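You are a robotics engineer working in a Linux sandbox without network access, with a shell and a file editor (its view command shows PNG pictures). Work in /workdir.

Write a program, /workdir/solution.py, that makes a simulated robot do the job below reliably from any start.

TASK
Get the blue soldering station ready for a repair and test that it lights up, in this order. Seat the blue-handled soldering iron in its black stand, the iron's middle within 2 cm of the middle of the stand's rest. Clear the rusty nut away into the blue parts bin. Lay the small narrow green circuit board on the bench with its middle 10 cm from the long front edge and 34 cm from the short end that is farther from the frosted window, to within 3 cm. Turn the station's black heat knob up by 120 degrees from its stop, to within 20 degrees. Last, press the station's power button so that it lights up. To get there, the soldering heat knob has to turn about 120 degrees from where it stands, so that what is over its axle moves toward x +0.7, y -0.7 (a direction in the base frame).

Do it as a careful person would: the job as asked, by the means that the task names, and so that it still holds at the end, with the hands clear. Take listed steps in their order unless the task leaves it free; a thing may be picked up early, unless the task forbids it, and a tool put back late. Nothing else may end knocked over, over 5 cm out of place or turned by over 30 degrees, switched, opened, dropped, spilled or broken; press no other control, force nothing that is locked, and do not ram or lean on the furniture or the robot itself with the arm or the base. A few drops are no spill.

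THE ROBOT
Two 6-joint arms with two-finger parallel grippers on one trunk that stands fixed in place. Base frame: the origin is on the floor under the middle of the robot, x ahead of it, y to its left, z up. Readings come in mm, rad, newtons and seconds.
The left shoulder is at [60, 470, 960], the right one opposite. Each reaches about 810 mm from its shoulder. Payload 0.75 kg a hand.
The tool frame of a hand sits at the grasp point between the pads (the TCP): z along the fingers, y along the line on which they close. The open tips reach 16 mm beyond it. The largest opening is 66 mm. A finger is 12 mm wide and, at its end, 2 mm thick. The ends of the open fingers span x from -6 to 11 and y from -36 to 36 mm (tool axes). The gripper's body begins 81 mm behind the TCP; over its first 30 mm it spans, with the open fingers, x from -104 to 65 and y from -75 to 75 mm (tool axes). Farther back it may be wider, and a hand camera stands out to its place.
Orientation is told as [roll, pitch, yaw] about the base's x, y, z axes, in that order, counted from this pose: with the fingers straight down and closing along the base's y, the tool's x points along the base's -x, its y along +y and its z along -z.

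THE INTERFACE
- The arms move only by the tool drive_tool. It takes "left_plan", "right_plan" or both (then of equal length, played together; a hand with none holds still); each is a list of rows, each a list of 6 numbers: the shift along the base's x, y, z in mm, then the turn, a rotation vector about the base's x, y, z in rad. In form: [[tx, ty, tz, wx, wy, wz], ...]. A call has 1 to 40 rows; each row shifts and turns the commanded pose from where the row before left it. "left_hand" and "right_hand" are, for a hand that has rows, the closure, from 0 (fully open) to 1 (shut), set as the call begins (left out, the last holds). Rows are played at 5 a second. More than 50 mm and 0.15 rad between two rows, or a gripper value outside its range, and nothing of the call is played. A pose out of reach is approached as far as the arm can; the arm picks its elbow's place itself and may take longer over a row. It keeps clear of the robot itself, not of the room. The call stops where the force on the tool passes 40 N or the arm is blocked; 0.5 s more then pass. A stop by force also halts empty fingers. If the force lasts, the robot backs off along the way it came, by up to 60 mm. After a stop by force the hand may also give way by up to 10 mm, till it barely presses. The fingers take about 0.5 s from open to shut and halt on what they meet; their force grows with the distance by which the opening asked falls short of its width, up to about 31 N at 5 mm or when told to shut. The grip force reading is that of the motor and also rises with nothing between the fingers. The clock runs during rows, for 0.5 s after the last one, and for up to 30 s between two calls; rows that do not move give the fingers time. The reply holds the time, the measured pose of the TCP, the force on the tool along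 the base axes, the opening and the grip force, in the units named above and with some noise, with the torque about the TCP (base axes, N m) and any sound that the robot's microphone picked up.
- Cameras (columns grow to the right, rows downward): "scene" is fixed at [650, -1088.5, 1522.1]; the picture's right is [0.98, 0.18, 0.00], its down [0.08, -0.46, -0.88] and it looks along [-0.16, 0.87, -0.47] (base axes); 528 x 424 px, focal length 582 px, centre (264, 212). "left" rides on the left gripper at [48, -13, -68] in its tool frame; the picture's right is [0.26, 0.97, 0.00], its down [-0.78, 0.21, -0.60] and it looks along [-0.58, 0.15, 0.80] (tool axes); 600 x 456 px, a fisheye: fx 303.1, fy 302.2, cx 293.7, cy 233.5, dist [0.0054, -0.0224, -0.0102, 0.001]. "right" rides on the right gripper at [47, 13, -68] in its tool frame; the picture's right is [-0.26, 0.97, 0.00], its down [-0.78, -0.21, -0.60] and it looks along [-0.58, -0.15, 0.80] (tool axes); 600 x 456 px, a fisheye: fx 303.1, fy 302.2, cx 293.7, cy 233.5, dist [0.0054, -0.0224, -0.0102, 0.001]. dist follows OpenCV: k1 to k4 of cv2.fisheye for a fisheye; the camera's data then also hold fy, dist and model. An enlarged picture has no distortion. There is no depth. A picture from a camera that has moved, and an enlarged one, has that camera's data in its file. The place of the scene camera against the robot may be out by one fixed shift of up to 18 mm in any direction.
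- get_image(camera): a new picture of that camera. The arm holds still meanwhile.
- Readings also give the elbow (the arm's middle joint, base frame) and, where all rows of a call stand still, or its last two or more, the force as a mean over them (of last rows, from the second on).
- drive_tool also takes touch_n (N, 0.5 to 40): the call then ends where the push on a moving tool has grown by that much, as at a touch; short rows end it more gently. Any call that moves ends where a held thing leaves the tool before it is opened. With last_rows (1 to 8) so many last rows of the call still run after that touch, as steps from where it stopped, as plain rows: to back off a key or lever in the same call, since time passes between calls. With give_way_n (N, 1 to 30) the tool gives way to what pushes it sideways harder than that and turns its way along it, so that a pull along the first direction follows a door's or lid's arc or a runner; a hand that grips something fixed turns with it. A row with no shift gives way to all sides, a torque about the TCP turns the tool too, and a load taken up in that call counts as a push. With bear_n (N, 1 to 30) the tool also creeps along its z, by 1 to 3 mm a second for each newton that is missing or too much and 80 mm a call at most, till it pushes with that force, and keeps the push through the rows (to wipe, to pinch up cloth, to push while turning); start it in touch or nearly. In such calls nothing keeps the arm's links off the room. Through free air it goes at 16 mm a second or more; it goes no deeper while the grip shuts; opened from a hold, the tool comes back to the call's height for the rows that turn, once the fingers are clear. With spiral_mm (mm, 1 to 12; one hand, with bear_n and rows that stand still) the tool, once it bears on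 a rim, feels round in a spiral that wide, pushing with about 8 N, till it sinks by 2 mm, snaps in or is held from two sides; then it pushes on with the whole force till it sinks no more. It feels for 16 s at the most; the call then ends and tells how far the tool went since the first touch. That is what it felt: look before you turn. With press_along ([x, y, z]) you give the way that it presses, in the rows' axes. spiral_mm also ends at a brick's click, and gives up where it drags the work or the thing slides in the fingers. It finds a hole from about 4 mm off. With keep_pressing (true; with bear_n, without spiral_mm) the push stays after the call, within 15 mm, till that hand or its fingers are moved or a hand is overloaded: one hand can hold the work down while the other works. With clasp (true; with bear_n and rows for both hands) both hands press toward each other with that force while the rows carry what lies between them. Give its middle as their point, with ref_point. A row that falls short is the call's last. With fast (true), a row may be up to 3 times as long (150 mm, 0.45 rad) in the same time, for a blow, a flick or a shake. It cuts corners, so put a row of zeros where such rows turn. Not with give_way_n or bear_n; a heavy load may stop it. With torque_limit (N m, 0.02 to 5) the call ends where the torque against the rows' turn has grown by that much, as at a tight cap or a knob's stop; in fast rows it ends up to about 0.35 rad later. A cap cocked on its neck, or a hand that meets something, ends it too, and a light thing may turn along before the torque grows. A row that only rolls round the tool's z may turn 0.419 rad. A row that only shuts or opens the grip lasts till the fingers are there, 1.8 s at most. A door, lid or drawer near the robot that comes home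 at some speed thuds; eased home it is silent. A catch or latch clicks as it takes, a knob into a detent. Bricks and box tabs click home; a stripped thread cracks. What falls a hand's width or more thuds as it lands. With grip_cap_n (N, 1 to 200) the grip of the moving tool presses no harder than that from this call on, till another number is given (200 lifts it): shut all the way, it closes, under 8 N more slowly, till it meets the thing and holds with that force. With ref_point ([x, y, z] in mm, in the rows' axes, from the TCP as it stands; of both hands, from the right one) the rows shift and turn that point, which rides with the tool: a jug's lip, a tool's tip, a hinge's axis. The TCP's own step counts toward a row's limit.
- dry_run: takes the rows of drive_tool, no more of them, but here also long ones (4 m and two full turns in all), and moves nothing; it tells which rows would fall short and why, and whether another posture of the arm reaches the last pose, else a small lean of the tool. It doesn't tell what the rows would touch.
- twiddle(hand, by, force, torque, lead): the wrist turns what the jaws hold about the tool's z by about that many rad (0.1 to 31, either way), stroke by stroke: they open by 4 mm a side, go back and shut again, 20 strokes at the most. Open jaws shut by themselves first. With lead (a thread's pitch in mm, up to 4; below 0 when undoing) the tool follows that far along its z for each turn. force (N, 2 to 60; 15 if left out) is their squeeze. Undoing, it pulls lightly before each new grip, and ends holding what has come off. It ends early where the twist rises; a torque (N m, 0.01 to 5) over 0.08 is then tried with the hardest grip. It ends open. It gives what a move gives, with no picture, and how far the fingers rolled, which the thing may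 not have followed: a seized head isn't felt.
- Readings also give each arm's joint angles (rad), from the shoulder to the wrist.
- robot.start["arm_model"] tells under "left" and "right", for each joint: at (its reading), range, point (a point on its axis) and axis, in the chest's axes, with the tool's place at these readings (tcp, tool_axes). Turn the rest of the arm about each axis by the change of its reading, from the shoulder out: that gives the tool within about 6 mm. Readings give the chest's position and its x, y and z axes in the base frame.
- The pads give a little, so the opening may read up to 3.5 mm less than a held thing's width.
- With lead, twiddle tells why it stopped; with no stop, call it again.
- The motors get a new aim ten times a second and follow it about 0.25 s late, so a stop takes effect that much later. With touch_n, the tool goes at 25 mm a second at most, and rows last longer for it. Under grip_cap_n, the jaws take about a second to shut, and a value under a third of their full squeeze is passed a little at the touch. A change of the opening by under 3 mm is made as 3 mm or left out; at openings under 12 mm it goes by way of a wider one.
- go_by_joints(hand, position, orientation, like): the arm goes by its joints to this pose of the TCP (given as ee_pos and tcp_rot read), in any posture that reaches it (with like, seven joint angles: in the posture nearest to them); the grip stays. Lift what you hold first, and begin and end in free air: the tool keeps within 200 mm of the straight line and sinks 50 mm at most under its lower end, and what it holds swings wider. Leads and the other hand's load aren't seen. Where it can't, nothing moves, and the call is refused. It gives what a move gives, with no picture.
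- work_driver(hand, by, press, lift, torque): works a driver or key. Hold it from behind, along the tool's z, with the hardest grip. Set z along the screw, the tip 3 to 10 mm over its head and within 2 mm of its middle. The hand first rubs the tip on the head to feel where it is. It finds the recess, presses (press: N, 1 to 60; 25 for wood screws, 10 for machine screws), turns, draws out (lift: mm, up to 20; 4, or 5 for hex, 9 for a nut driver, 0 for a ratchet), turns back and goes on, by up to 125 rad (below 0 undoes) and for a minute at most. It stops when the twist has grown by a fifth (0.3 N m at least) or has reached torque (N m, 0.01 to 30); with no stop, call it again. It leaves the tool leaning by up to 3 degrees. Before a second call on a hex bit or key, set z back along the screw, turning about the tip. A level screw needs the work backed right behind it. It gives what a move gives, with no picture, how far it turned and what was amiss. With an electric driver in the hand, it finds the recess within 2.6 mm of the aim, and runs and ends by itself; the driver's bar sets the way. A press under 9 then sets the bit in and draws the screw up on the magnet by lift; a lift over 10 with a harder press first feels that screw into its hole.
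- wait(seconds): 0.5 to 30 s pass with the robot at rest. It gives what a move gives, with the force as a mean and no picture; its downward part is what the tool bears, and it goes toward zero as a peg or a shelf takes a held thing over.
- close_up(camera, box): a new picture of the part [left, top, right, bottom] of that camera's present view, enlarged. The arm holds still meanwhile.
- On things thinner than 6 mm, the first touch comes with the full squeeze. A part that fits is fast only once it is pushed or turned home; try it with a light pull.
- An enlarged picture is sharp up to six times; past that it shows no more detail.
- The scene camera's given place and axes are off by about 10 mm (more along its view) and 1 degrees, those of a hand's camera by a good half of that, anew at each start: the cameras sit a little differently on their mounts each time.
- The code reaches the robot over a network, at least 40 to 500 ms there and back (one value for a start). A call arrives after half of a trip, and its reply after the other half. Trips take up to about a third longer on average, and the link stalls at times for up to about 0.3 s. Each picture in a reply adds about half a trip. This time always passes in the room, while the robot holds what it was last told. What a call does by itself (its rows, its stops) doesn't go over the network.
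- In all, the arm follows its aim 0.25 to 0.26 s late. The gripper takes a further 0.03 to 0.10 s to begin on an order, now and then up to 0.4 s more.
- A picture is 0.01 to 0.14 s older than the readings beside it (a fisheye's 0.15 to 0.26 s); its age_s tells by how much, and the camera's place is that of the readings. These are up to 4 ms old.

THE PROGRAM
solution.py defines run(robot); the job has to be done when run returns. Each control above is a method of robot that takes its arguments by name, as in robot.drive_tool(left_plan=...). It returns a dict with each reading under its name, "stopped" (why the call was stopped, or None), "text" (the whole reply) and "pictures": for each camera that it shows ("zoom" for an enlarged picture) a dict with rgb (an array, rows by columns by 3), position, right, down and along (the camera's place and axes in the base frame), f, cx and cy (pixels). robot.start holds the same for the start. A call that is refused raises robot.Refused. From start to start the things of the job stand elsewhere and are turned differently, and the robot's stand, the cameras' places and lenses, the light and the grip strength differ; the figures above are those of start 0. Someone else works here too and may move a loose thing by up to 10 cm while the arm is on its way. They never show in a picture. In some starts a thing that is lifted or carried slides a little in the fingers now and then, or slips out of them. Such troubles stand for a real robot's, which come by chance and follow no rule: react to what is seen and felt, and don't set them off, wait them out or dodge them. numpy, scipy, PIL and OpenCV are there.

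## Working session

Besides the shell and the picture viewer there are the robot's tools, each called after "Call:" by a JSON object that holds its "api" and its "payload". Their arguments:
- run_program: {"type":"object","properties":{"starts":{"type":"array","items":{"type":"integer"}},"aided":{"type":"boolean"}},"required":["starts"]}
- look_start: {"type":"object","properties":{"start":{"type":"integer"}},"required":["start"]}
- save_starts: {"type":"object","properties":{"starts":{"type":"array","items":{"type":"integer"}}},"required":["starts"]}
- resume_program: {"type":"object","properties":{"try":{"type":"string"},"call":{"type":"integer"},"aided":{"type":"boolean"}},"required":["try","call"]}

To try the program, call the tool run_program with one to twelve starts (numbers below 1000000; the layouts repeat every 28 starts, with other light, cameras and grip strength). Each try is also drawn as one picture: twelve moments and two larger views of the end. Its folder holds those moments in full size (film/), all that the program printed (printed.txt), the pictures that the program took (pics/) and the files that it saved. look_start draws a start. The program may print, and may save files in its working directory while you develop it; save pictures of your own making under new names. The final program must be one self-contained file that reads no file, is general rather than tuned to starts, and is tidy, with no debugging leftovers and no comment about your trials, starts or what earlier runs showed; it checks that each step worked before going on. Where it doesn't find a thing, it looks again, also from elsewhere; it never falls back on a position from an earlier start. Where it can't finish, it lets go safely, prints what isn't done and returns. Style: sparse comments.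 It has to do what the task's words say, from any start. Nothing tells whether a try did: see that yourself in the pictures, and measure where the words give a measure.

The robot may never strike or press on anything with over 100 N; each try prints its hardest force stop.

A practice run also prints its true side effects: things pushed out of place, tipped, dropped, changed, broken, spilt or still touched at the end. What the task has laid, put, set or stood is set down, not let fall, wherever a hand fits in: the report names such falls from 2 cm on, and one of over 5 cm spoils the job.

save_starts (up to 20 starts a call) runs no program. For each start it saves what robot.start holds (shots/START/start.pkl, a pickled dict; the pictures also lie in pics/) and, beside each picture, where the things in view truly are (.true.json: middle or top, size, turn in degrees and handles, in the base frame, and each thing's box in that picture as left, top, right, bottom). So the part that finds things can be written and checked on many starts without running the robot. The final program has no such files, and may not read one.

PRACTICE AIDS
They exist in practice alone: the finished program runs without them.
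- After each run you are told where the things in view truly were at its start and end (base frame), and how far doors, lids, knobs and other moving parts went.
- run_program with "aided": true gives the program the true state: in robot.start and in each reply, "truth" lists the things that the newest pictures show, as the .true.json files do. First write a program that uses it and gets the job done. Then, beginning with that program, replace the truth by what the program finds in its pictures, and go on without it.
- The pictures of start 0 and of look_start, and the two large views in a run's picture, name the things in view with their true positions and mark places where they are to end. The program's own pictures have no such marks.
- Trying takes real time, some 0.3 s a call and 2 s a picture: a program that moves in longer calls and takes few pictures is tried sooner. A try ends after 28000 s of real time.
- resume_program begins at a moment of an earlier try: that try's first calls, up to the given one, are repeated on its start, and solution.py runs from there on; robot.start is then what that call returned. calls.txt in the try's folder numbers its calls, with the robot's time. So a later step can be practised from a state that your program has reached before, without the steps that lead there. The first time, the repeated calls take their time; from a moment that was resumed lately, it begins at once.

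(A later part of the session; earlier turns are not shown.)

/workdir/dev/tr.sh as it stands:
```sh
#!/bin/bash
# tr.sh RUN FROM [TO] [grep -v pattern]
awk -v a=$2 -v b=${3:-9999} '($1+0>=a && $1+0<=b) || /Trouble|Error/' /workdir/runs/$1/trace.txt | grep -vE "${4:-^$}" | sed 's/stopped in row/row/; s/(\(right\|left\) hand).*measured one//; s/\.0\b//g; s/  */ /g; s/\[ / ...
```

```bash
cd /workdir && cat src/c_things.py src/b_view.py
```

```text
# ---------------------------------------------------------------- finding things

def colours(view):
    red, blue, light = view.red, view.blue, view.light
    bluish = (blue - red > np.where(light < -1, 0.75, 0.52)) & (blue > 0.22) & (light > -2)
    grey = (np.abs(red + 0.1) < 0.2) & (np.abs(blue - 0.18) < 0.27) & ~view.wood & ~bluish
    brown = (red > 0.08) & (blue < 0.2) & (light < -0.55) & (light > -2)
    ground = cv2.morphologyEx(light, cv2.MORPH_OPEN, np.ones((9, 9)))
    return {"glint": grey & (light > ground + 0.4) & (ground < -0.8), "wood": view.wood, "green": (red < -0.3) & (blue < 0.12), "brown": brown,
            "steel": bluish & (blue < 0.26 - 0.7 * red), "navy": bluish & (blue >= 0.26 - 0.7 * red),
            "dark": (grey & (light < -0.6) | (light <= -2)) & ~brown, "pale": grey & (light >= -0.6)}


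def box(x, y, z):
    return np.array(list(itertools.product(x, y, z)), float)


def rod(sections, n=12):
    """A round body along x, from (x, radius) pairs."""
    angles = np.arange(n) * 2 * np.pi / n
    return np.array([(x, r * np.cos(a), r * np.sin(a)) for x, r in sections for a in angles])


def mirrored(corners):
    return [np.array(corners, float) * [1, s, 1] for s in (-1, 1)]


class Shape:
    """Convex parts, each with a score for every colour that may show where it appears."""

    def __init__(self, height, footprint, turns, solids, *layers):
        self.height, self.footprint, self.turns = height, np.array(footprint, float), turns
        self.solids = np.array(solids, float)
        self.scores = [scores for scores, _ in layers]
        self.parts = [(k + 1, part) for k, (_, parts) in enumerate(layers) for part in parts]
        self.corners = np.concatenate([part for _, part in self.parts])
        self.radius = np.linalg.norm(self.corners, axis=1).max()


FOREIGN = {"wood": -1, "pale": -1, "green": -1, "brown": -1, "steel": -1, "navy": -1}
V_PLATES = [[(x + t, y, z) for t in (-2, 2) for y, z in ((0, -22), (22, -22), (22, 17), (0, -4))] for x in (-29, 26)]

IRON = Shape(11, (-101, 15, 10), 2, [[(-101, -11, -11), (15, 11, 11)], [(15, -4, -4), (103, 4, 4)]],
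             ({**FOREIGN, "steel": 1, "navy": 0, "pale": -0.3},
              [rod([(-101, 5), (-89, 10), (5, 10)]), rod([(5, 10), (11, 11.5), (15, 11.5)])]),
             ({"dark": 1.5, "wood": -1, "steel": -1}, [rod([(-114, 2.5), (-103, 2.5)], 6)]))
STAND = Shape(31, (-46, 104, 35), 2,
              [[(-46, -35, -31), (104, 35, -21)], [(-31, -22, -21), (-27, 22, 18)], [(24, -22, -21), (28, 22, 18)]],
              ({**FOREIGN, "dark": 1, "glint": -2, "steel": 0, "brown": 0}, [box((-46, 104), (-35, 35), (-31, -21))]),
              ({**FOREIGN, "dark": 1, "glint": 8, "wood": -2.5, "pale": -0.3, "steel": 0, "brown": 0}, [half for plate in V_PLATES for half in mirrored(plate)]))
NUT = Shape(6, (-11, 11, 11), 1, [[(-11, -11, -6), (11, 11, 6)]],
            ({**FOREIGN, "brown": 1, "dark": 0.2}, [rod([(-6, 12), (6, 12)], 6)[:, [1, 2, 0]]]))
BOARD = Shape(3.5, (-42, 42, 10), 1, [[(-42.5, -10, -3.5), (42.5, 10, 3.5)]],
              ({**FOREIGN, "green": 1, "pale": 0.3}, [box((-42.5, 42.5), (-10, 10), (1.5, 3.5))]))
BIN = Shape(62, (-117, 117, 75), 2,
            [[(-117, -75, -62), (117, 75, -59)], [(-117, -75, -62), (117, -68, 63)], [(-117, 68, -62), (117, 75, 63)],
             [(-117, -75, -62), (-110, 75, 63)], [(110, -75, -62), (117, 75, 63)]],
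            ({**FOREIGN, "navy": 1, "steel": 0.2, "pale": -0.15, "dark": 0.2},
             [box((-113, 113), (-71, 71), (-62, 0)), box((-116, -112), (-75, 75), (0, 63)),
              *mirrored([(x, y, z) for y in (70, 75) for x, z in ((-113, 0), (113, 0), (116, 63), (-116, 63))])]))
STATION = Shape(26, (0, 150, 65), 4, [[(0, -65, -26), (150, 65, 69)], [(-15, -37, -11), (0, -15, 11)]],
                ({**FOREIGN, "steel": 1, "navy": 0, "pale": -0.3}, [box((0, 150), (-65, 65), (-26, 69))]),
                ({**FOREIGN, "pale": 1, "dark": -0.3, "steel": -0.3}, [box((0, 0), (-63, 63), (-24, 67))]),
                ({"dark": 2, "pale": -2, "wood": -2}, [rod([(-15, 10.5), (0, 11)]) + [0, -26, 0], rod([(-2, 8), (0, 8)]) + [0, 34, 0],
                                                      box((0, 0), (-13, 45), (27, 47))]))


class Thing:
    def __init__(self, shape, p, R, score=0.0, quality=0.0, seen=0.0):
        self.shape, self.p, self.R = shape, np.asarray(p, float), R
        self.score, self.quality, self.seen = score, quality, seen

    def world(self, X):
        return self.p + np.asarray(X) @ self.R.T

    def held_by(self, p, R):
        return Thing(self.shape, p + R @ self.p, R @ self.R)


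def evidence(view, scores):
    return (sum(view.colours[name] * np.float32(score) for name, score in scores.items()) * view.seen).astype(np.float32)


class Cutout:
    """A view's evidence for a shape, redrawn without distortion around the place where it is expected."""

    def __init__(self, view, shape, centre, size=160):
        distance = np.linalg.norm(centre - view.p)
        z = (centre - view.p) / distance
        x = unit(np.cross(view.R[:, 1], z))
        reach = np.tan(min(np.arcsin(min((1.1 * shape.radius + 15) / distance, 1)), 1.1))
        self.p, self.R, self.f, self.size = view.p, np.c_[x, np.cross(z, x), z], size / 2 / reach, size
        self.weight = (distance / self.f) ** 2 * 200 / max(distance, 120)
        grid = (np.arange(size) - size / 2) / self.f
        px = view.pixel(view.p + np.dstack(np.meshgrid(grid, grid, [1.0])) @ self.R.T).astype(np.float32)
        layers = [evidence(view, scores) for scores in shape.scores] + [view.seen.astype(np.float32)]
        *self.layers, self.seen = [cv2.remap(layer, px, None, cv2.INTER_LINEAR) for layer in layers]

    def draw(self, shape, p, R):
        label = np.zeros((self.size, self.size), np.uint8)
        for layer, part in shape.parts:
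            X = (part @ R.T + p - self.p) @ self.R
            px = X[:, :2] / np.maximum(X[:, 2:], 10) * self.f + self.size / 2
            cv2.fillConvexPoly(label, cv2.convexHull((px * 16).astype(np.int32)), layer, shift=4)
        return label

    def score(self, shape, p, R):
        label = self.draw(shape, p, R)
        return self.weight * sum(layer[label == k + 1].sum() for k, layer in enumerate(self.layers))


def fit(guess, views, moves=None, first_step=8.0):
    """Shift and turn a thing till its outline fits the views. Each move is a shift and a turn, for about 1 mm."""
    shape = guess.shape
    if moves is None:
        moves = [[*guess.R[:, 0], 0, 0, 0], [*guess.R[:, 1], 0, 0, 0], [0, 0, 0, 0, 0, 1.5 / shape.radius]]
    moves = np.array(moves, float)
    cutouts = [Cutout(view, shape, guess.p) for view in views]
    cutouts = [c for c in cutouts if c.seen[c.draw(shape, guess.p, guess.R) > 0].any()]

    def pose(x):
        return guess.p + x @ moves[:, :3], Rotation.from_rotvec(x @ moves[:, 3:]).as_matrix() @ guess.R

    def score(x):
        return sum(c.score(shape, *pose(x)) for c in cutouts)

    x, step = np.zeros(len(moves)), first_step
    best, ways = score(x), [np.array(w) for w in itertools.product((-1, 0, 1), repeat=len(moves)) if 0 < np.abs(w).sum() < 3]
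    for _ in range(40):
        before = best
        for way in ways:
            value = score(x + step * way)
            if value > best:
                best, x = value, x + step * way
        step /= 1 if best > before else 2
        if step < 0.4:
            break
    shown = [(c, c.seen[c.draw(shape, *pose(x)) > 0]) for c in cutouts]
    area = sum(c.weight * seen.sum() for c, seen in shown)
    return Thing(shape, *pose(x), best, best / (area + 1e-6), max([seen.mean() for _, seen in shown if seen.size], default=0))


def plan_grid(cell, height):
    axes = [MAP_ORIGIN[i] + np.arange(0, MAP_SIZE[i], cell) for i in (0, 1)]
    return np.dstack(np.meshgrid(*axes, [height]))


def search(shape, views, allowed, height, tries=3):
    """The best fit among the places where the plan view at that height resembles the shape's footprint."""
    cell = 2 if shape.radius < 120 else 4
    X = plan_grid(cell, TOP + height)
    votes = sum(view.sample(evidence(view, shape.scores[0]), X) for view in views)
    plan = (votes / (0.3 + sum(view.sample(view.seen, X) * 1.0 for view in views))).astype(np.float32)
    back, front, side = shape.footprint
    middle, length = (front + back) / 2, (front - back) / 2
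    span = np.arange(-(n := int(np.hypot(length, side) + 14) // cell), n + 1) * cell
    yaws, maps = np.arange(0, np.pi, np.pi / 24 if length > 2 * 11 else np.pi), []
    for yaw in yaws:
        local = np.abs(np.dstack(np.meshgrid(span, span)) @ rz(yaw)[:2, :2]) - [length, side]
        inner, ring = local.max(2) <= 0, (local.max(2) > 3) & (local.max(2) < 13)
        maps.append(cv2.filter2D(plan + 1, -1, inner / inner.sum() - 0.8 * ring / ring.sum()))
    strength, found = np.max(maps, 0) * allowed(X), []
    for _ in range(tries):
        at = np.unravel_index(strength.argmax(), strength.shape)
        if strength[at] < 0.3:
            break
        yaw = yaws[np.argmax([m[at] for m in maps])]
        turned = [rz(yaw + 2 * np.pi * k / shape.turns) for k in range(shape.turns)] + [rz(yaw + np.pi / 6)] * (len(yaws) == 1)
        fits = [fit(Thing(shape, [*(X[at] - R[:, 0] * middle)[:2], TOP + shape.height], R), views) for R in turned]
        best = max(fits, key=lambda thing: thing.score)
        best.strength = strength[at]
        found.append((best.quality + strength[at], best))
        if found[-1][0] > 1.9:
            break
        strength[np.linalg.norm(X - X[at], axis=2) < length + 10] = 0
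    return max(found, key=lambda pair: pair[0], default=(0, None))[1]


def find_bench(views, station):
    """The corner nearest to the robot, and axes along the long front edge, into the depth and up."""
    X = plan_grid(2, TOP)
    wood = np.sum([view.sample(morph(view.wood & view.seen, cv2.MORPH_OPEN, 5), X) for view in views], 0)
    floor = np.sum([view.sample(morph(view.colours["pale"] & view.seen, cv2.MORPH_OPEN, 5), X) for view in views], 0)
    # The bench's side and its shelf are of wood too, but where they show, some other view sees the floor.
    rim = X[morph((wood > 0) & (floor == 0), cv2.MORPH_OPEN, 9) & morph(floor > 0, cv2.MORPH_DILATE, 7)]
    core = X[morph(wood - 2 * floor >= 3, cv2.MORPH_OPEN, 21)]

    def edge(normal):
        count, bins = np.histogram(rim @ normal, np.percentile(core @ normal, 3) + np.arange(-200, 30, 1.0))
        count = np.convolve(count, np.ones(7), "same")
        return count.max(), bins[count.argmax()] - 1

    if len(core):
        R = max((rz(np.radians(a) - np.pi / 2) @ station.R for a in np.arange(-15, 15, 0.25)),
                key=lambda R: edge(R[:, 0])[0] + edge(R[:, 1])[0])
        (end, u), (front, v) = edge(R[:, 0]), edge(R[:, 1])
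        if end > 40 and front > 100:
            return R @ [u, v, TOP], R
    return None


def hidden_by(thing, eye, X):
    """Whether the thing's bounding box lies between the eye and the points X."""
    start, way = (eye - thing.p) @ thing.R, (X - eye) @ thing.R + 1e-9
    ends = np.stack([(thing.shape.corners.min(0) - start) / way, (thing.shape.corners.max(0) - start) / way])
    near, far = ends.min(0).max(-1), ends.max(0).min(-1)
    return (near < far) & (near < 1)


def distance_to(thing, X, first=0):
    """Signed distance from the thing's solid boxes."""
    local = (X - thing.p) @ thing.R
    out = []
    for low, high in thing.shape.solids[first:]:
        beyond = np.maximum(low - local, local - high)
        out.append(np.linalg.norm(np.maximum(beyond, 0), axis=-1) + np.minimum(beyond.max(-1), 0))
    return np.min(out, 0)


def outline(view, things):
    mask = np.zeros(view.seen.shape, np.uint8)
    for thing in things:
        for _, part in thing.shape.parts:
            px = view.pixel(thing.world(wire(part)))
            if np.abs(px).max() < 1200:
                cv2.fillConvexPoly(mask, cv2.convexHull(px.astype(np.int32)), 1)
    return mask > 0


def without(view, things):
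    """The view with these things blanked out."""
    view = copy.copy(view)
    view.seen = view.seen & ~(morph(outline(view, things), cv2.MORPH_DILATE, 13) & ~view.wood)
    return view


def trace_lead(views, corner, axes, things):
    """Points that look like a thin dark line from several places, and like nothing else from any."""
    grid = np.stack(np.meshgrid(np.arange(-40, 420, 4.0), np.arange(-100, 420, 4.0), np.arange(2, 165, 4.0)), -1)
    X = (corner + grid.reshape(-1, 3) @ axes.T).astype(np.float32)
    masks = []
    for view in views:
        dark = view.colours["dark"] & view.seen
        closed = cv2.morphologyEx(np.where(view.seen, view.light, -3).astype(np.float32), cv2.MORPH_CLOSE, np.ones((19, 19)))
        thin = dark & (view.light < closed - 0.45) & ~outline(view, [t for t in things if t.shape in (STAND, NUT, STATION)])
        clear = view.seen & ~morph(dark, cv2.MORPH_DILATE, 7)
        X = X[~view.sample(clear & view.wood, X)]
        masks.append((morph(thin, cv2.MORPH_DILATE, 5), clear))
    votes, sight = np.zeros(len(X)), np.zeros(X.shape)
    for view, (thin, clear) in zip(views, masks):
        shown = ~np.any([hidden_by(thing, view.p, X) for thing in things], 0)
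        hit = view.sample(thin, X)
        votes += hit - 100.0 * (view.sample(clear, X) & shown)
        sight += hit[:, None] * (X - view.p) / np.linalg.norm(X - view.p, axis=1, keepdims=True)
    keep = (votes >= 2) & (np.linalg.norm(sight, axis=1) < 0.985 * votes)
    X = X[keep & (np.min([distance_to(thing, X) for thing in things], 0) > 5)]
    if not len(X):
        return X
    _, label = connected_components(cKDTree(X).sparse_distance_matrix(cKDTree(X), 11), directed=False)
    long = [k for k in np.unique(label) if np.linalg.norm(np.ptp(X[label == k], axis=0)) > 45]
    return X[np.isin(label, long)]


# ---------------------------------------------------------------- cameras

# Cross-sections of a finger in the tool frame: z, x from, x to, y from, y to (y counted from the pad).
FINGER = np.array([[16, -0.4, 9.5, 0, 1.5], [-32, -17, 18.5, 4.2, 23.4], [-52, -27, 27.5, 6, 26], [-70, -27, 27, 7.5, 26]])
FINGERTIP = np.array([[15.1, 14.5, -14], [9.5, 0.2, 16], [-0.4, 0, 16], [-10.6, 2.6, -14]])
MAP_ORIGIN, MAP_SIZE = np.array([120.0, -620.0]), (800, 900)


def blur(image, sigma):
    return cv2.GaussianBlur(np.asarray(image, np.float32), (0, 0), sigma)


def morph(mask, op, size):
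    kernel = cv2.getStructuringElement(cv2.MORPH_ELLIPSE, (size, size))
    return cv2.morphologyEx(mask.astype(np.uint8), op, kernel) > 0


def wire(corners, n=5):
    """Points along all lines between the corners, since a fisheye bends them."""
    return np.concatenate([np.linspace(a, b, n) for a, b in itertools.combinations(np.asarray(corners, float), 2)])


class Camera:
    """A hand's fisheye: its lens, its place on the hand and the colour in which it sees the bench."""

    def __init__(self, picture, tool):
        self.f = np.array([picture["f"], picture["fy"]])
        self.centre = np.array([picture["cx"], picture["cy"]])
        self.angle = np.linspace(0, 1.45, 300)
        self.radius = self.angle * np.polyval([*picture["dist"][::-1], 1], self.angle**2)
        height, width = picture["rgb"].shape[:2]
        grid = np.dstack(np.meshgrid(np.arange(width), np.arange(height)))
        self.disc = np.linalg.norm((grid - self.centre) / self.f, axis=2) < 1.02
        axes = Rotation.from_matrix(np.c_[picture["right"], picture["down"], picture["along"]]).as_matrix()
        self.p, self.R = tool[1].T @ (picture["position"] - tool[0]), tool[1].T @ axes
        self.tint = None

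    def pixel(self, X):
        r = np.hypot(X[..., 0], X[..., 1]) + 1e-9
        scale = np.interp(np.arctan2(r, X[..., 2]), self.angle, self.radius, right=4) / r
        return self.centre + self.f * X[..., :2] * scale[..., None]

    def ray(self, pixel):
        xy = (pixel - self.centre) / self.f
        r = np.linalg.norm(xy, axis=-1, keepdims=True) + 1e-9
        angle = np.interp(r, self.radius, self.angle)
        return np.concatenate([np.sin(angle) * xy / r, np.cos(angle)], -1)

    def calibrate(self, images, gap):
        """Fit the mount to the open fingers, the only thing that is dark in all the images."""
        light = np.max([blur(image.max(2), 0.7) for image in images], 0)
        level = (np.percentile(light[100:330, 100:500], 10) + np.median(light[100:200, 200:400])) / 2
        dark = np.zeros(light.shape, np.uint8)
        dark[40:330, 60:540] = morph(light < level, cv2.MORPH_OPEN, 3)[40:330, 60:540]
        contours = sorted(cv2.findContours(dark, cv2.RETR_EXTERNAL, cv2.CHAIN_APPROX_NONE)[0], key=cv2.contourArea)[-2:]
        tips = []
        for contour, s in zip(sorted((c[:, 0] for c in contours), key=lambda c: c[:, 0].mean()), (-1, 1)):
            apex = contour[np.argmax(contour @ [-s, -0.9])]
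            model = (FINGERTIP + [0, gap / 2, 0]) * [1, s, 1]
            model = np.array([np.interp(np.linspace(0, 3, 10), range(4), axis) for axis in model.T]).T
            tips.append((contour[np.linalg.norm(contour - apex, axis=1) < 62], model))

        def mount(x):
            return self.p + x[:3], Rotation.from_rotvec(x[3:] / 100).as_matrix() @ self.R

        def misfit(x):
            p, R = mount(x)
            out = []
            for seen, model in tips:
                line = self.pixel((model - p) @ R)
                step, off = np.diff(line, axis=0), seen[:, None] - line[:-1]
                off = off - np.clip((off * step).sum(-1) / (step**2).sum(-1), 0, 1)[..., None] * step
                signed = np.linalg.norm(off, axis=-1) * np.sign(off[..., 0] * step[:, 1] - off[..., 1] * step[:, 0])
                out.append(signed[np.arange(len(seen)), np.abs(signed).argmin(1)])
            return np.concatenate(out + [x[:3] * 0.6, x[3:] * 3])

        fit = least_squares(misfit, least_squares(misfit, np.zeros(6)).x, loss="soft_l1")
        if len(tips) < 2 or np.median(np.abs(fit.fun)) > 1:
            return False
        self.p, self.R = mount(fit.x)
        return True

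    def learn_tint(self, images):
        rgb = np.concatenate([blur(image, 1.5)[self.disc][::7] for image in images]) + 2
        rgb = rgb[rgb[:, 1] > 0.6 * np.percentile(rgb[:, 1], 90)]
        chroma = np.log(rgb[:, [0, 2]] / rgb[:, [1]])
        warmth = chroma[:, 0] - chroma[:, 1]
        self.tint = np.median(chroma[warmth > np.percentile(warmth, 75)], 0)
        for _ in range(5):
            self.tint = np.median(chroma[np.linalg.norm(chroma - self.tint, axis=1) < 0.08], 0)

    def fingers(self, gap):
        mask = np.zeros(self.disc.shape, np.uint8)
        for s, k in itertools.product((-1, 1), range(len(FINGER) - 1)):
            corners = [(x, s * (gap / 2 + y), c[0]) for c in FINGER[k:k + 2] for x in c[1:3] for y in c[3:5]]
            outline = cv2.convexHull(self.pixel((wire(corners) - self.p) @ self.R).astype(np.int32))
            cv2.fillConvexPoly(mask, outline, 1)
        return morph(mask, cv2.MORPH_DILATE, 9)


def offset_doubt(side, q, angle, shift):
    """Covariance of joint offsets that turn the hand by about that angle, yet shift the TCP only that far."""
    J = np.array([(fk(side, q + e)[0] - fk(side, q)[0]) / 1e-5 for e in np.eye(6) * 1e-5]).T
    return np.linalg.inv(np.eye(6) / angle**2 + J.T @ J / shift**2)


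class View:
    """A picture with its colours told relative to the bench's wood, and the pose it was taken from."""

    def __init__(self, side, camera, image, q, gap, offset):
        self.side, self.camera, self.image, self.q, self.gap = side, camera, image, q, gap
        rgb = blur(image, 0.8) + 2
        self.red, self.blue = np.moveaxis(np.log(rgb[..., [0, 2]] / rgb[..., [1]]) - camera.tint, 2, 0).astype(np.float32)
        woody = (np.abs(blur(self.red, 1.5)) < 0.09) & (np.abs(blur(self.blue, 1.5)) < 0.11) & camera.disc
        fingers = camera.fingers(gap)
        sample = rgb[..., 1][woody & ~fingers]
        self.light = np.log(rgb[..., 1] / (np.median(sample) if len(sample) > 2000 else 150))
        self.wood = woody & (self.light > -0.6)
        self.seen = camera.disc & ~(fingers & ~morph(self.wood, cv2.MORPH_OPEN, 5))
        self.colours = colours(self)
        self.place(offset)

    def pose(self, offset):
        p, R = fk(self.side, self.q + offset)
        return p + R @ self.camera.p, R @ self.camera.R

    def place(self, offset):
        self.offset = offset
        self.p, self.R = self.pose(offset)

    def pixel(self, X):
        return self.camera.pixel((X - self.p) @ self.R)

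    def sample(self, image, X):
        """Values of the image where the points X appear; zero outside the picture."""
        px = np.rint(self.pixel(X)).astype(int)
        x, y = px[..., 0], px[..., 1]
        inside = (x >= 0) & (y >= 0) & (x < image.shape[1]) & (y < image.shape[0])
        return image[y * inside, x * inside] * inside

    def grain(self):
        """The wood's grain seen from above at 1 mm a pixel, and how well each pixel is seen."""
        axes = [MAP_ORIGIN[i] + np.arange(1.5, MAP_SIZE[i], 4) for i in (0, 1)]
        X = np.dstack(np.meshgrid(*axes, [TOP]))
        px = cv2.resize(self.pixel(X).astype(np.float32), MAP_SIZE)
        footprint = ((X - self.p) ** 2).sum(-1) / (self.p[2] - TOP) / self.camera.f[0]
        footprint = cv2.resize(footprint.astype(np.float32), MAP_SIZE)
        thin = self.light < cv2.morphologyEx(self.light, cv2.MORPH_CLOSE, np.ones((7, 7))) - 0.35
        clean = morph(self.wood & self.seen & ~thin, cv2.MORPH_ERODE, 7).astype(np.uint8)
        mask = (cv2.remap(clean, px, None, cv2.INTER_NEAREST) * (footprint < 3)).astype(np.float32)
        flat = cv2.remap(self.light, px, None, cv2.INTER_LINEAR) * mask
        fine, coarse = (blur(flat, s) / (blur(mask, s) + 1e-4) for s in (1, 4))
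        return np.clip((fine - coarse) * mask, -0.05, 0.05), mask / np.maximum(footprint, 0.7) ** 2


def match_grain(first, second, reach, half=20):
    """Patches of the first grain found again in the second: places in both, and the weight of the match."""
    shared = cv2.blur(((first[1] > 0) & (second[1] > 0)).astype(np.float32), (2 * half + 1,) * 2)
    m, found = half + reach + 1, []
    for y, x in np.argwhere(shared[m:-m:half, m:-m:half] > 0.55) * half + m:
        score = cv2.matchTemplate(second[0][y - m:y + m + 1, x - m:x + m + 1],
                                  first[0][y - half:y + half + 1, x - half:x + half + 1], cv2.TM_CCOEFF_NORMED)
        _, best, _, (i, j) = cv2.minMaxLoc(score[1:-1, 1:-1])
        n = score[j:j + 3, i:i + 3].astype(float)
        twist = (n[2, 2] + n[0, 0] - n[0, 2] - n[2, 0]) / 4
        sharp = -np.array([[n[1, 2] + n[1, 0] - 2 * best, twist], [twist, n[2, 1] + n[0, 1] - 2 * best]])
        if best > 0.4 and n.max() <= best and np.linalg.det(sharp) > 1e-5:
            shift = np.clip(np.linalg.solve(sharp, [n[1, 2] - n[1, 0], n[2, 1] - n[0, 1]]) / 2, -1, 1) + [i - reach, j - reach]
            weight = np.linalg.cholesky(sharp * 6 / (1.05 - best)).T
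            found.append([*(MAP_ORIGIN + [x, y]), *(MAP_ORIGIN + [x, y] + shift), *weight.ravel()])
    found = np.reshape(found, (-1, 8))
    return found[:, :2], found[:, 2:4], found[:, 4:].reshape(-1, 2, 2)


def align(views, cov, reaches, bench=None):
    """Find the joint offsets at which the views' grain agrees, with each other or with the bench's map.

    Returns their covariance and the share of patches that agree."""
    prior = np.concatenate([view.offset for view in views])
    x, info = prior.copy(), np.linalg.inv(cov)

    def rays(view, xy):
        return (np.c_[xy, np.full(len(xy), TOP)] - view.p) @ view.R

    def land(pose, ray):
        ray = ray @ pose[1].T
        return pose[0][:2] + ray[:, :2] * (TOP - pose[0][2]) / ray[:, 2:]

    def misfit(x):
        poses = [view.pose(offset) for view, offset in zip(views, x.reshape(-1, 6))]
        out = []
        for a, b, ray_a, ray_b, weight in links:
            gap = land(poses[a], ray_a) - (land(poses[b], ray_b) if b is not None else ray_b)
            scale = np.mean([(views[k].p[2] - TOP) / (poses[k][0][2] - TOP) for k in (a, b) if k is not None])
            out.append(np.einsum("nij,nj->ni", weight, gap) * scale)
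        return np.concatenate(out)

    for reach in reaches:
        grains, links = [view.grain() for view in views], []
        for a, view in enumerate(views):
            for b in [None] if bench else range(a):
                here, there, weight = match_grain(grains[a], bench or grains[b], reach)
                links.append((a, b, rays(view, here), there if bench else rays(views[b], there), weight))
        if sum(len(link[2]) for link in links) < 8:
            return cov, 0.0
        for spread in np.geomspace(reach / 2, max(reach / 12, 0.8), 8):
            r = misfit(x)
            J = np.array([(misfit(x + e) - r).ravel() / 1e-5 for e in np.eye(len(x)) * 1e-5]).T
            trust = np.repeat(1 / (1 + (r**2).sum(1) / spread**2) ** 2, 2) / spread**2
            H = J.T @ (J * trust[:, None]) + info
            x = x - np.linalg.solve(H, J.T @ (trust * r.ravel()) + info @ (x - prior))
        for view, offset in zip(views, x.reshape(-1, 6)):
            view.place(offset)
    return np.linalg.inv(H), np.mean(np.linalg.norm(misfit(x), axis=1) < 1.2)


def merge_grain(views):
    grains = [view.grain() for view in views]
    weight = sum(w for _, w in grains)
    return sum(g * w for g, w in grains) / (weight + 1e-6), weight
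```

```bash
cd /workdir && dev/tr.sh 014_start4 12 999 ; cat dev/replay.py
```

```text
12 gap 50 -> 50 0.1
13 move right 24 calls 1 at [609. -295. 963.] err [1.1 -0.1 2.4] F [-11. -3. 1.] gap 50 
14 TRUTH ldering iron [620, -302, 911] -44 [893, 929] iron stand [436, -192, 931] -31 rusty nut [396, -40, 906] -173 [900, 912] ircuit board
14 locate right True jump [-0.2 -0.4 0.5] [0.6 -0.1 0. ]
14 find iron True [430.7 128.6 11. ] yaw 1 q 0.66 seen 1.00 moved [1. 1. 0.]
15 move right 4 calls 1 at [614. -297. 933.] err [-0.5 -0.7 -1.9] F [-13. -4. 1.] gap 50 
16 move right 4 calls 1 at [620. -298. 918.] err [0.8 -0.3 0.9] F [1. 0. 7.] gap 50 
17 gap 0 -> 16.9 32.7
17 seat_way cost 4.4 gap 36 z [1.1 -0.8 -9.9] x [2.2 -9.7 1. ]
18 move right 26 calls 1 at [439. -197. 985.] err [1.4 0.4 -2.4] F [20. 13. 0.] gap 16.9 
19 TRUTH ldering iron [433, -202, 978] -121 [955, 1001] iron stand [436, -192, 931] -31 rusty nut [396, -40, 906] -173 [900, 912] ircuit boa
19 locate right True jump [1.2 0.9 0.6] [-0.5 -0.2 -0.1]
19 load iron was [3.8 0. 6.7] now [5.3 -0. 10.5] turn [-0. 4. 0.] q 0.94 
19 find stand True [207.9 136.6 31. ] yaw -74 q 0.65 seen 0.51 moved [-15.4 60.5 0. ]
19 seat_way cost 5.8 gap 36 z [-0.8 -0.6 -10. ] x [2.8 -9.6 0.4]
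20 move right 8 calls 1 at [470. -143. 989.] err [-0.3 -0.4 -2.3] F [-26. -18. -10.] gap 16.9 
21 TRUTH ldering iron [463, -149, 981] -120 [950, 1013] iron stand [436, -192, 931] -31 rusty nut [396, -40, 906] -173 [900, 912] ircuit boa
21 locate right True jump [0.1 -0.3 0.4] [0. -0. 0.1]
21 load iron was [5.3 -0. 10.5] now [6.1 -0. 10.6] turn [0. -1.1 0. ] q 0.92 
21 find stand False [207.9 136.6 31. ] yaw -74 q 0.65 seen 0.51 moved [0. 0. 0.]
22 move right 11 calls 1 at [509. -242. 1074.] err [1.1 0.3 -3.3] F [26. 14. 11.] gap 16.9 
23 TRUTH ldering iron [502, -246, 1065] -122 [1018, 1112] iron stand [436, -192, 931] -31 rusty nut [396, -40, 906] -173 [900, 912] ircuit b
23 locate right True jump [-0.5 0.7 0.6] [0. -0.1 0. ]
23 load iron was [6.1 -0. 10.6] now [6.1 -0. 10.6] turn [0. 0. 0.] q 0.92 KEPT
23 find stand True [222.1 77.6 31. ] yaw 104 q 1.06 seen 1.00 moved [14.2 -59. 0. ]
23 seat_way cost 3.3 gap 36 z [0.9 -0.3 -9.9] x [2.2 -9.7 0.5]
24 move right 10 calls 1 at [441. -193. 990.] err [2.4 0.3 -1.2] F [18. 14. 3.] gap 16.9 
25 TRUTH ldering iron [434, -199, 981] -121 [953, 1010] iron stand [436, -192, 931] -31 rusty nut [396, -40, 906] -173 [900, 912] ircuit boa
25 locate right True jump [0.2 -0.6 -0.7] [-0.1 0. -0.1]
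25 load iron was [6.1 -0. 10.6] now [4.7 -0. 11.5] turn [-0. 0.6 0. ] q 0.94 
25 find stand True [208.3 135.7 31. ] yaw -75 q 0.60 seen 0.58 moved [-13.8 58.2 0. ]
25 seat_way cost 6.1 gap 36 z [0.9 -0.2 -10. ] x [2.4 -9.7 0.4]
26 move right 7 calls 1 at [469. -144. 991.] err [0.4 -0.7 -1.5] F [-23. -20. -10.] gap 16.9 
27 TRUTH ldering iron [463, -150, 983] -120 [953, 1012] iron stand [436, -192, 931] -31 rusty nut [396, -40, 906] -173 [900, 912] ircuit boa
27 locate right True jump [0. -0.2 -0.3] [0. 0.1 0. ]
27 load iron was [4.7 -0. 11.5] now [5.8 0. 10. ] turn [0. 5.7 -0. ] q 0.91 
27 find stand False [208.3 135.7 31. ] yaw -75 q 0.60 seen 0.58 moved [0. 0. 0.]
28 move right 11 calls 1 at [509. -242. 1074.] err [2. 0.9 -2.9] F [17. 9. 2.] gap 16.9 
29 TRUTH ldering iron [503, -246, 1066] -122 [1019, 1113] iron stand [436, -192, 931] -31 rusty nut [396, -40, 906] -173 [900, 912] ircuit b
29 locate right True jump [-0.2 0.7 0.7] [0. -0.1 0. ]
29 load iron was [5.8 0. 10. ] now [5.8 0. 10. ] turn [0. 0. 0.] q 0.91 KEPT
29 find stand True [222.9 78.3 31. ] yaw 105 q 1.06 seen 1.00 moved [14.7 -57.4 0. ]
29 seat_way cost 4.3 gap 36 z [0.7 0.7 -9.9] x [2.5 -9.7 -0.5]
30 move right 10 calls 1 at [440. -195. 990.] err [1. -0.7 -1.3] F [19. 12. 2.] gap 16.9 
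31 TRUTH ldering iron [434, -200, 981] -120 [942, 1020] iron stand [436, -192, 931] -31 rusty nut [396, -40, 906] -173 [900, 912] ircuit boa
31 locate right True jump [0.4 -0.5 -0.3] [-0. 0. -0.1]
31 load iron was [5.8 0. 10. ] now [6.5 -0. 10.5] turn [-0. -4.6 -0. ] q 0.90 
31 find stand False [222.9 78.3 31. ] yaw 105 q 1.06 seen 1.00 moved [0. 0. 0.]
32 move right 11 calls 1 at [503. -282. 1078.] err [0.1 -0.7 -1.6] F [-26. -9. -14.] gap 16.9 
33 TRUTH ldering iron [495, -287, 1070] -123 [1036, 1105] iron stand [436, -192, 931] -31 rusty nut [396, -40, 906] -173 [900, 912] ircuit b
33 locate right True jump [-0.1 0.3 0.3] [0.1 -0.1 0.2]
33 load iron was [6.5 -0. 10.5] now [5.3 -0. 10. ] turn [-0. 4.6 0. ] q 0.90 
33 find stand True [222. 78. 31.] yaw 106 q 1.01 seen 1.00 moved [-1. -0.3 0. ]
33 seat_way cost 4.6 gap 36 z [0.7 0.7 -9.9] x [2.7 -9.6 -0.5]
34 move right 11 calls 1 at [439. -195. 990.] err [1.3 -0.2 -1.7] F [20. 14. 2.] gap 16.9 
35 TRUTH ldering iron [433, -200, 981] -119 [942, 1020] iron stand [436, -192, 931] -31 rusty nut [396, -40, 906] -173 [900, 912] ircuit boa
35 locate right True jump [0. -0.2 -0.1] [-0.1 0. -0.2]
35 load iron was [5.3 -0. 10. ] now [6.1 -0. 10.9] turn [-0. -4.6 -0. ] q 0.93 
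35 find stand False [222. 78. 31.] yaw 106 q 1.01 seen 1.00 moved [0. 0. 0.]
36 move right 11 calls 1 at [502. -281. 1079.] err [0.8 -0.5 -1.3] F [-26. -10. -16.] gap 16.9 
37 TRUTH ldering iron [495, -286, 1071] -123 [1036, 1105] iron stand [436, -192, 931] -31 rusty nut [396, -40, 906] -173 [900, 912] ircuit b
37 locate right True jump [0.2 0.4 0.2] [0. -0. 0.2]
37 load iron was [6.1 -0. 10.9] now [5.9 0. 8.7] turn [-0. 1.7 -0. ] q 0.91 
37 find stand True [222.2 79.1 31. ] yaw 106 q 1.04 seen 1.00 moved [0.2 1.1 0. ]
 raise Trouble(f"the {NAMES[arm.load.shape]} cannot be brought over its place")
<run_path>.Trouble: the iron cannot be brought over its place
"""Offline replay of a run with the sources given (default: the run's own solution.py). Keeps a snapshot per picture."""
import sys,glob,pickle,re,os,copy,time; sys.path.insert(0,'/workdir/dev')
import numpy as np, cv2, mont
class End(Exception): pass
def load(run):
    d=glob.glob(f'/workdir/runs/{run}')[0]; L=pickle.load(open(d+'/log.pkl','rb'))
    files=sorted(f for f in glob.glob(d+'/pics/*.png') if not os.path.basename(f).startswith('000'))
    for k,p in L[0][2]['pictures'].items(): p['rgb']=cv2.imread(f'{d}/pics/000_{k}.png')[...,::-1].copy()
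    it=iter(files)
    for n,k,o in L[1:]:
        for c,p in o.get('pictures',{}).items(): p['rgb']=cv2.imread(next(it))[...,::-1].copy()
    return d,L
class Fake:
    class Refused(Exception): pass
    def __init__(s,L,stop=None): s.L=L; s.i=0; s.start=L[0][2]; s.stop=min(stop or len(L),len(L)); s.before=lambda i:None
    def __getattr__(s,name):
        def call(**k):
            s.before(s.i); s.i+=1
            if s.i>=s.stop or s.L[s.i][0]!=name: raise End(s.i)
            if 'refused' in s.L[s.i][2]: raise s.Refused(s.L[s.i][2]['refused'])
            return s.L[s.i][2]
        return call
def replay(run,stop=None,src=None):
    d,L=load(run); code=open(d+'/solution.py').read().split('# ===== practice')[0] if src is None else ''.join(open(f).read() for f in sorted(glob.glob('/workdir/src/*.py')))
    full=open(d+'/solution.py').read()
    if '\ndef _run(' in full: code+='\n_say=lambda *a:0\ndef run('+full.split('\ndef _run(')[1]
    N={}; exec(code,N); exec('def overlay'+open('/workdir/dev/prep.py').read().split('def overlay')[1],N)
    R=Fake(L,stop); jobs=[]; snaps={}; init=N['Job'].__init__
    def i2(s,r): init(s,r); jobs.append(s)
    N['Job'].__init__=i2
    vinit=N['View'].__init__; views={}
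    def v2(s,*a,**k):
        vinit(s,*a,**k)
        for i in range(R.i,0,-1):
            if any(p['rgb'] is s.image for p in L[i][2].get('pictures',{}).values()): views[i]=s; break
    N['View'].__init__=v2
    def before(i):
        j=jobs[0]; th=dict(j.things)
        for a in (j.left,j.right):
            if a.load is not None: p,Rr=a.pose; th[a.load.shape]=N['Thing'](a.load.shape,p+Rr@a.load.p,Rr@a.load.R)
        snaps[i]=(th,None if j.lead is None else np.array(j.lead.data),{a.side:(a.q.copy(),a.gap) for a in (j.left,j.right)})
    R.before=before
    try: N['run'](R)
    except End: pass
    except N['Trouble'] as e: print('Trouble',e)
    before(R.i)
    return N,jobs[0],views,snaps,L
if __name__=='__main__':
    # replay.py RUN [first last] : overlays
    a=[int(x) for x in sys.argv[2:]] or [12,999]
    N,job,views,snaps,L=replay(sys.argv[1],stop=None if a[-1]>900 else max(a)+2)
    keys=[k for k in sorted(views) if (a[0]<=k<=a[1] if len(a)==2 else k in a)][:12]; ims=[]
    for k in keys:
        th,lead,_=snaps[max(k,min(i for i in snaps if len(snaps[i][0])>1))]; im=N['overlay'](views[k],list(th.values()))
        if lead is not None and os.environ.get('LEAD'):
            for p in views[k].pixel(lead[::3]): cv2.circle(im,tuple(map(int,p)),1,(0,255,255),-1)
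        ims.append(im)
    mont.mont(ims,min(3,len(ims)) if len(ims)<10 else 4,'/workdir/dev/a.png',float(os.environ.get('SC',0.85 if len(ims)<7 else 0.7)),keys)
```

```bash
cd /workdir && python3 dev/replay.py 014_start4 14 19 23 25 31 33 && dev/tr.sh 014_start7 12 999 'TRUTH|locate' | tail -50
```

```text
12 gap 50 -> 49.9 0
13 move right 27 calls 1 at [477. -292. 964.] err [0.3 -1.3 1.7] F [19. 9. 3.] gap 49.9 
14 find iron True [332.5 91.9 11. ] yaw -0 q 0.75 seen 0.55 moved [-0. 1.5 0. ]
15 move right 4 calls 1 at [478. -291. 935.] err [0.3 -0.8 -0.1] F [2. 0. 6.] gap 49.9 
16 move right 4 calls 1 at [479. -290. 918.] err [1.2 -0.1 0.8] F [2. 0. 6.] gap 49.9 
17 gap 0 -> 16.7 31.2
17 seat_way cost 1.1 gap 36 z [-1. -0.2 -9.9] x [-9.8 -1.7 1.1]
18 move right 23 calls 1 at [317. -202. 989.] err [-0.6 -0.5 1. ] F [2. 2. 4.] gap 16.7 
19 load iron was [-4.5 0. 6.5] now [-9. -0. 10.5] turn [0. -0. -0.] q 0.77 
19 find stand True [147.8 37. 31. ] yaw 186 q 0.86 seen 0.18 moved [0.7 -3.9 0. ]
20 move right 3 calls 1 at [314. -202. 969.] err [1.5 0.9 1.1] F [3. 1. 6.] gap 16.7 
21 move right 6 calls 1 at [313. -201. 948.] err [0.5 1.6 1.7] F [1. 3. 8.] gap 16.7 
22 move right 4 calls 1 at [316. -205. 948.] err [-1.5 2.1 0.4] F [-2. 2. 4.] gap 16.7 
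23 gap 36 -> 35.6 0.2
24 move right 6 calls 1 at [322. -211. 992.] err [0.4 0.1 0.1] F [0. 1. -9.] gap 35.6 
25 gap 66 -> 65.7 0.1
26 move right 17 calls 1 at [276. -162. 1082.] err [0.3 0.5 1.6] F [-1. -2. -10.] gap 65.7 
28 move right 15 calls 1 at [352. -236. 1082.] err [-0.7 2.1 2. ] F [3. 4. -2.] gap 65.7 
29 find stand True [149. 40.7 31. ] yaw 189 q 0.86 seen 0.61 moved [1.2 3.6 0. ]
29 iron_offset [7. 2.5 26.9] ('q 0.78', 'dir', array([-9.5, -0.1, 3. ]))
29 iron_way cost 15.6 gap 50 z [3.4 -4.5 -8.3] x [9.4 1.6 3. ]
30 gap 50 -> 49.9 0.1
31 move right 21 calls 1 at [309. -166. 997.] err [1. 1.1 -1.6] F [-6. -10. -1.] gap 49.9 
32 find iron True [69.6 17.8 11. ] yaw 188 q 0.91 seen 1.00 moved [-72.9 -19.3 -46.9]
32 iron_way cost 95.6 gap 42 z [-0.1 0.9 -10. ] x [9.9 1.4 0. ]
33 gap 42 -> 41.9 0.1
34 move right 15 calls 1 at [244. -167. 961.] err [-1.1 1.4 -0.7] F [1. 1. 6.] gap 41.9 
35 find iron True [66.6 27.3 11. ] yaw 200 q 0.97 seen 0.70 moved [-3. 9.5 0. ]
35 iron_way cost 93.4 gap 35 z [1.4 -4. -9.1] x [9.4 3.4 0. ]
36 gap 35 -> 34.7 0.1
37 move right 11 calls 1 at [263. -132. 962.] err [-0.1 0.9 -0.6] F [-8. -16. -4.] gap 34.7 
38 find iron True [142.5 17.3 11. ] yaw -0 q 0.89 seen 0.85 moved [75.8 -10. 0. ]
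38 iron_way cost 95.6 gap 42 z [-0. -0.9 -10. ] x [-10. 0.1 0. ]
39 gap 42 -> 41.9 0
41 move right 42 calls 2 at [295. -205. 961.] err [1.2 1.1 -0.4] F [1. 0. 5.] gap 41.9 
42 find iron True [167.2 28.8 11. ] yaw -4 q 1.00 seen 0.70 moved [24.7 11.5 0. ]
42 iron_way cost 92.7 gap 35 z [-0.3 -3.4 -9.4] x [-10. 0.8 0. ]
43 gap 35 -> 35.3 0.2
44 move right 9 calls 1 at [331. -205. 963.] err [0.5 0.9 0.2] F [-10. -9. -3.] gap 35 
45 find iron True [169.1 3.5 11. ] yaw -13 q 0.88 seen 0.68 moved [1.9 -25.2 0. ]
45 iron_way cost 35.2 gap 35 z [1. 4.1 -9.1] x [9.7 -2.3 -0. ]
47 move right 54 calls 2 at [281. -248. 961.] err [-0. 1.2 -1.5] F [-2. -3. 0.] gap 35 
48 find iron True [111.2 76.6 11. ] yaw 22 q 0.61 seen 0.84 moved [-57.8 73.1 0. ]
48 iron_way cost 26.7 gap 35 z [1.5 -3.9 -9.1] x [9.3 3.7 0. ]
49 move right 34 calls 1 at [309. -119. 964.] err [-0.9 1.9 1.4] F [-8. -12. -0.] gap 35 
50 find iron True [145.9 -11.8 11. ] yaw -26 q 0.82 seen 0.73 moved [34.7 -88.4 0. ]
 raise Trouble(f"the {NAMES[shape]} could not be gripped")
<run_path>.Trouble: the iron could not be gripped
```

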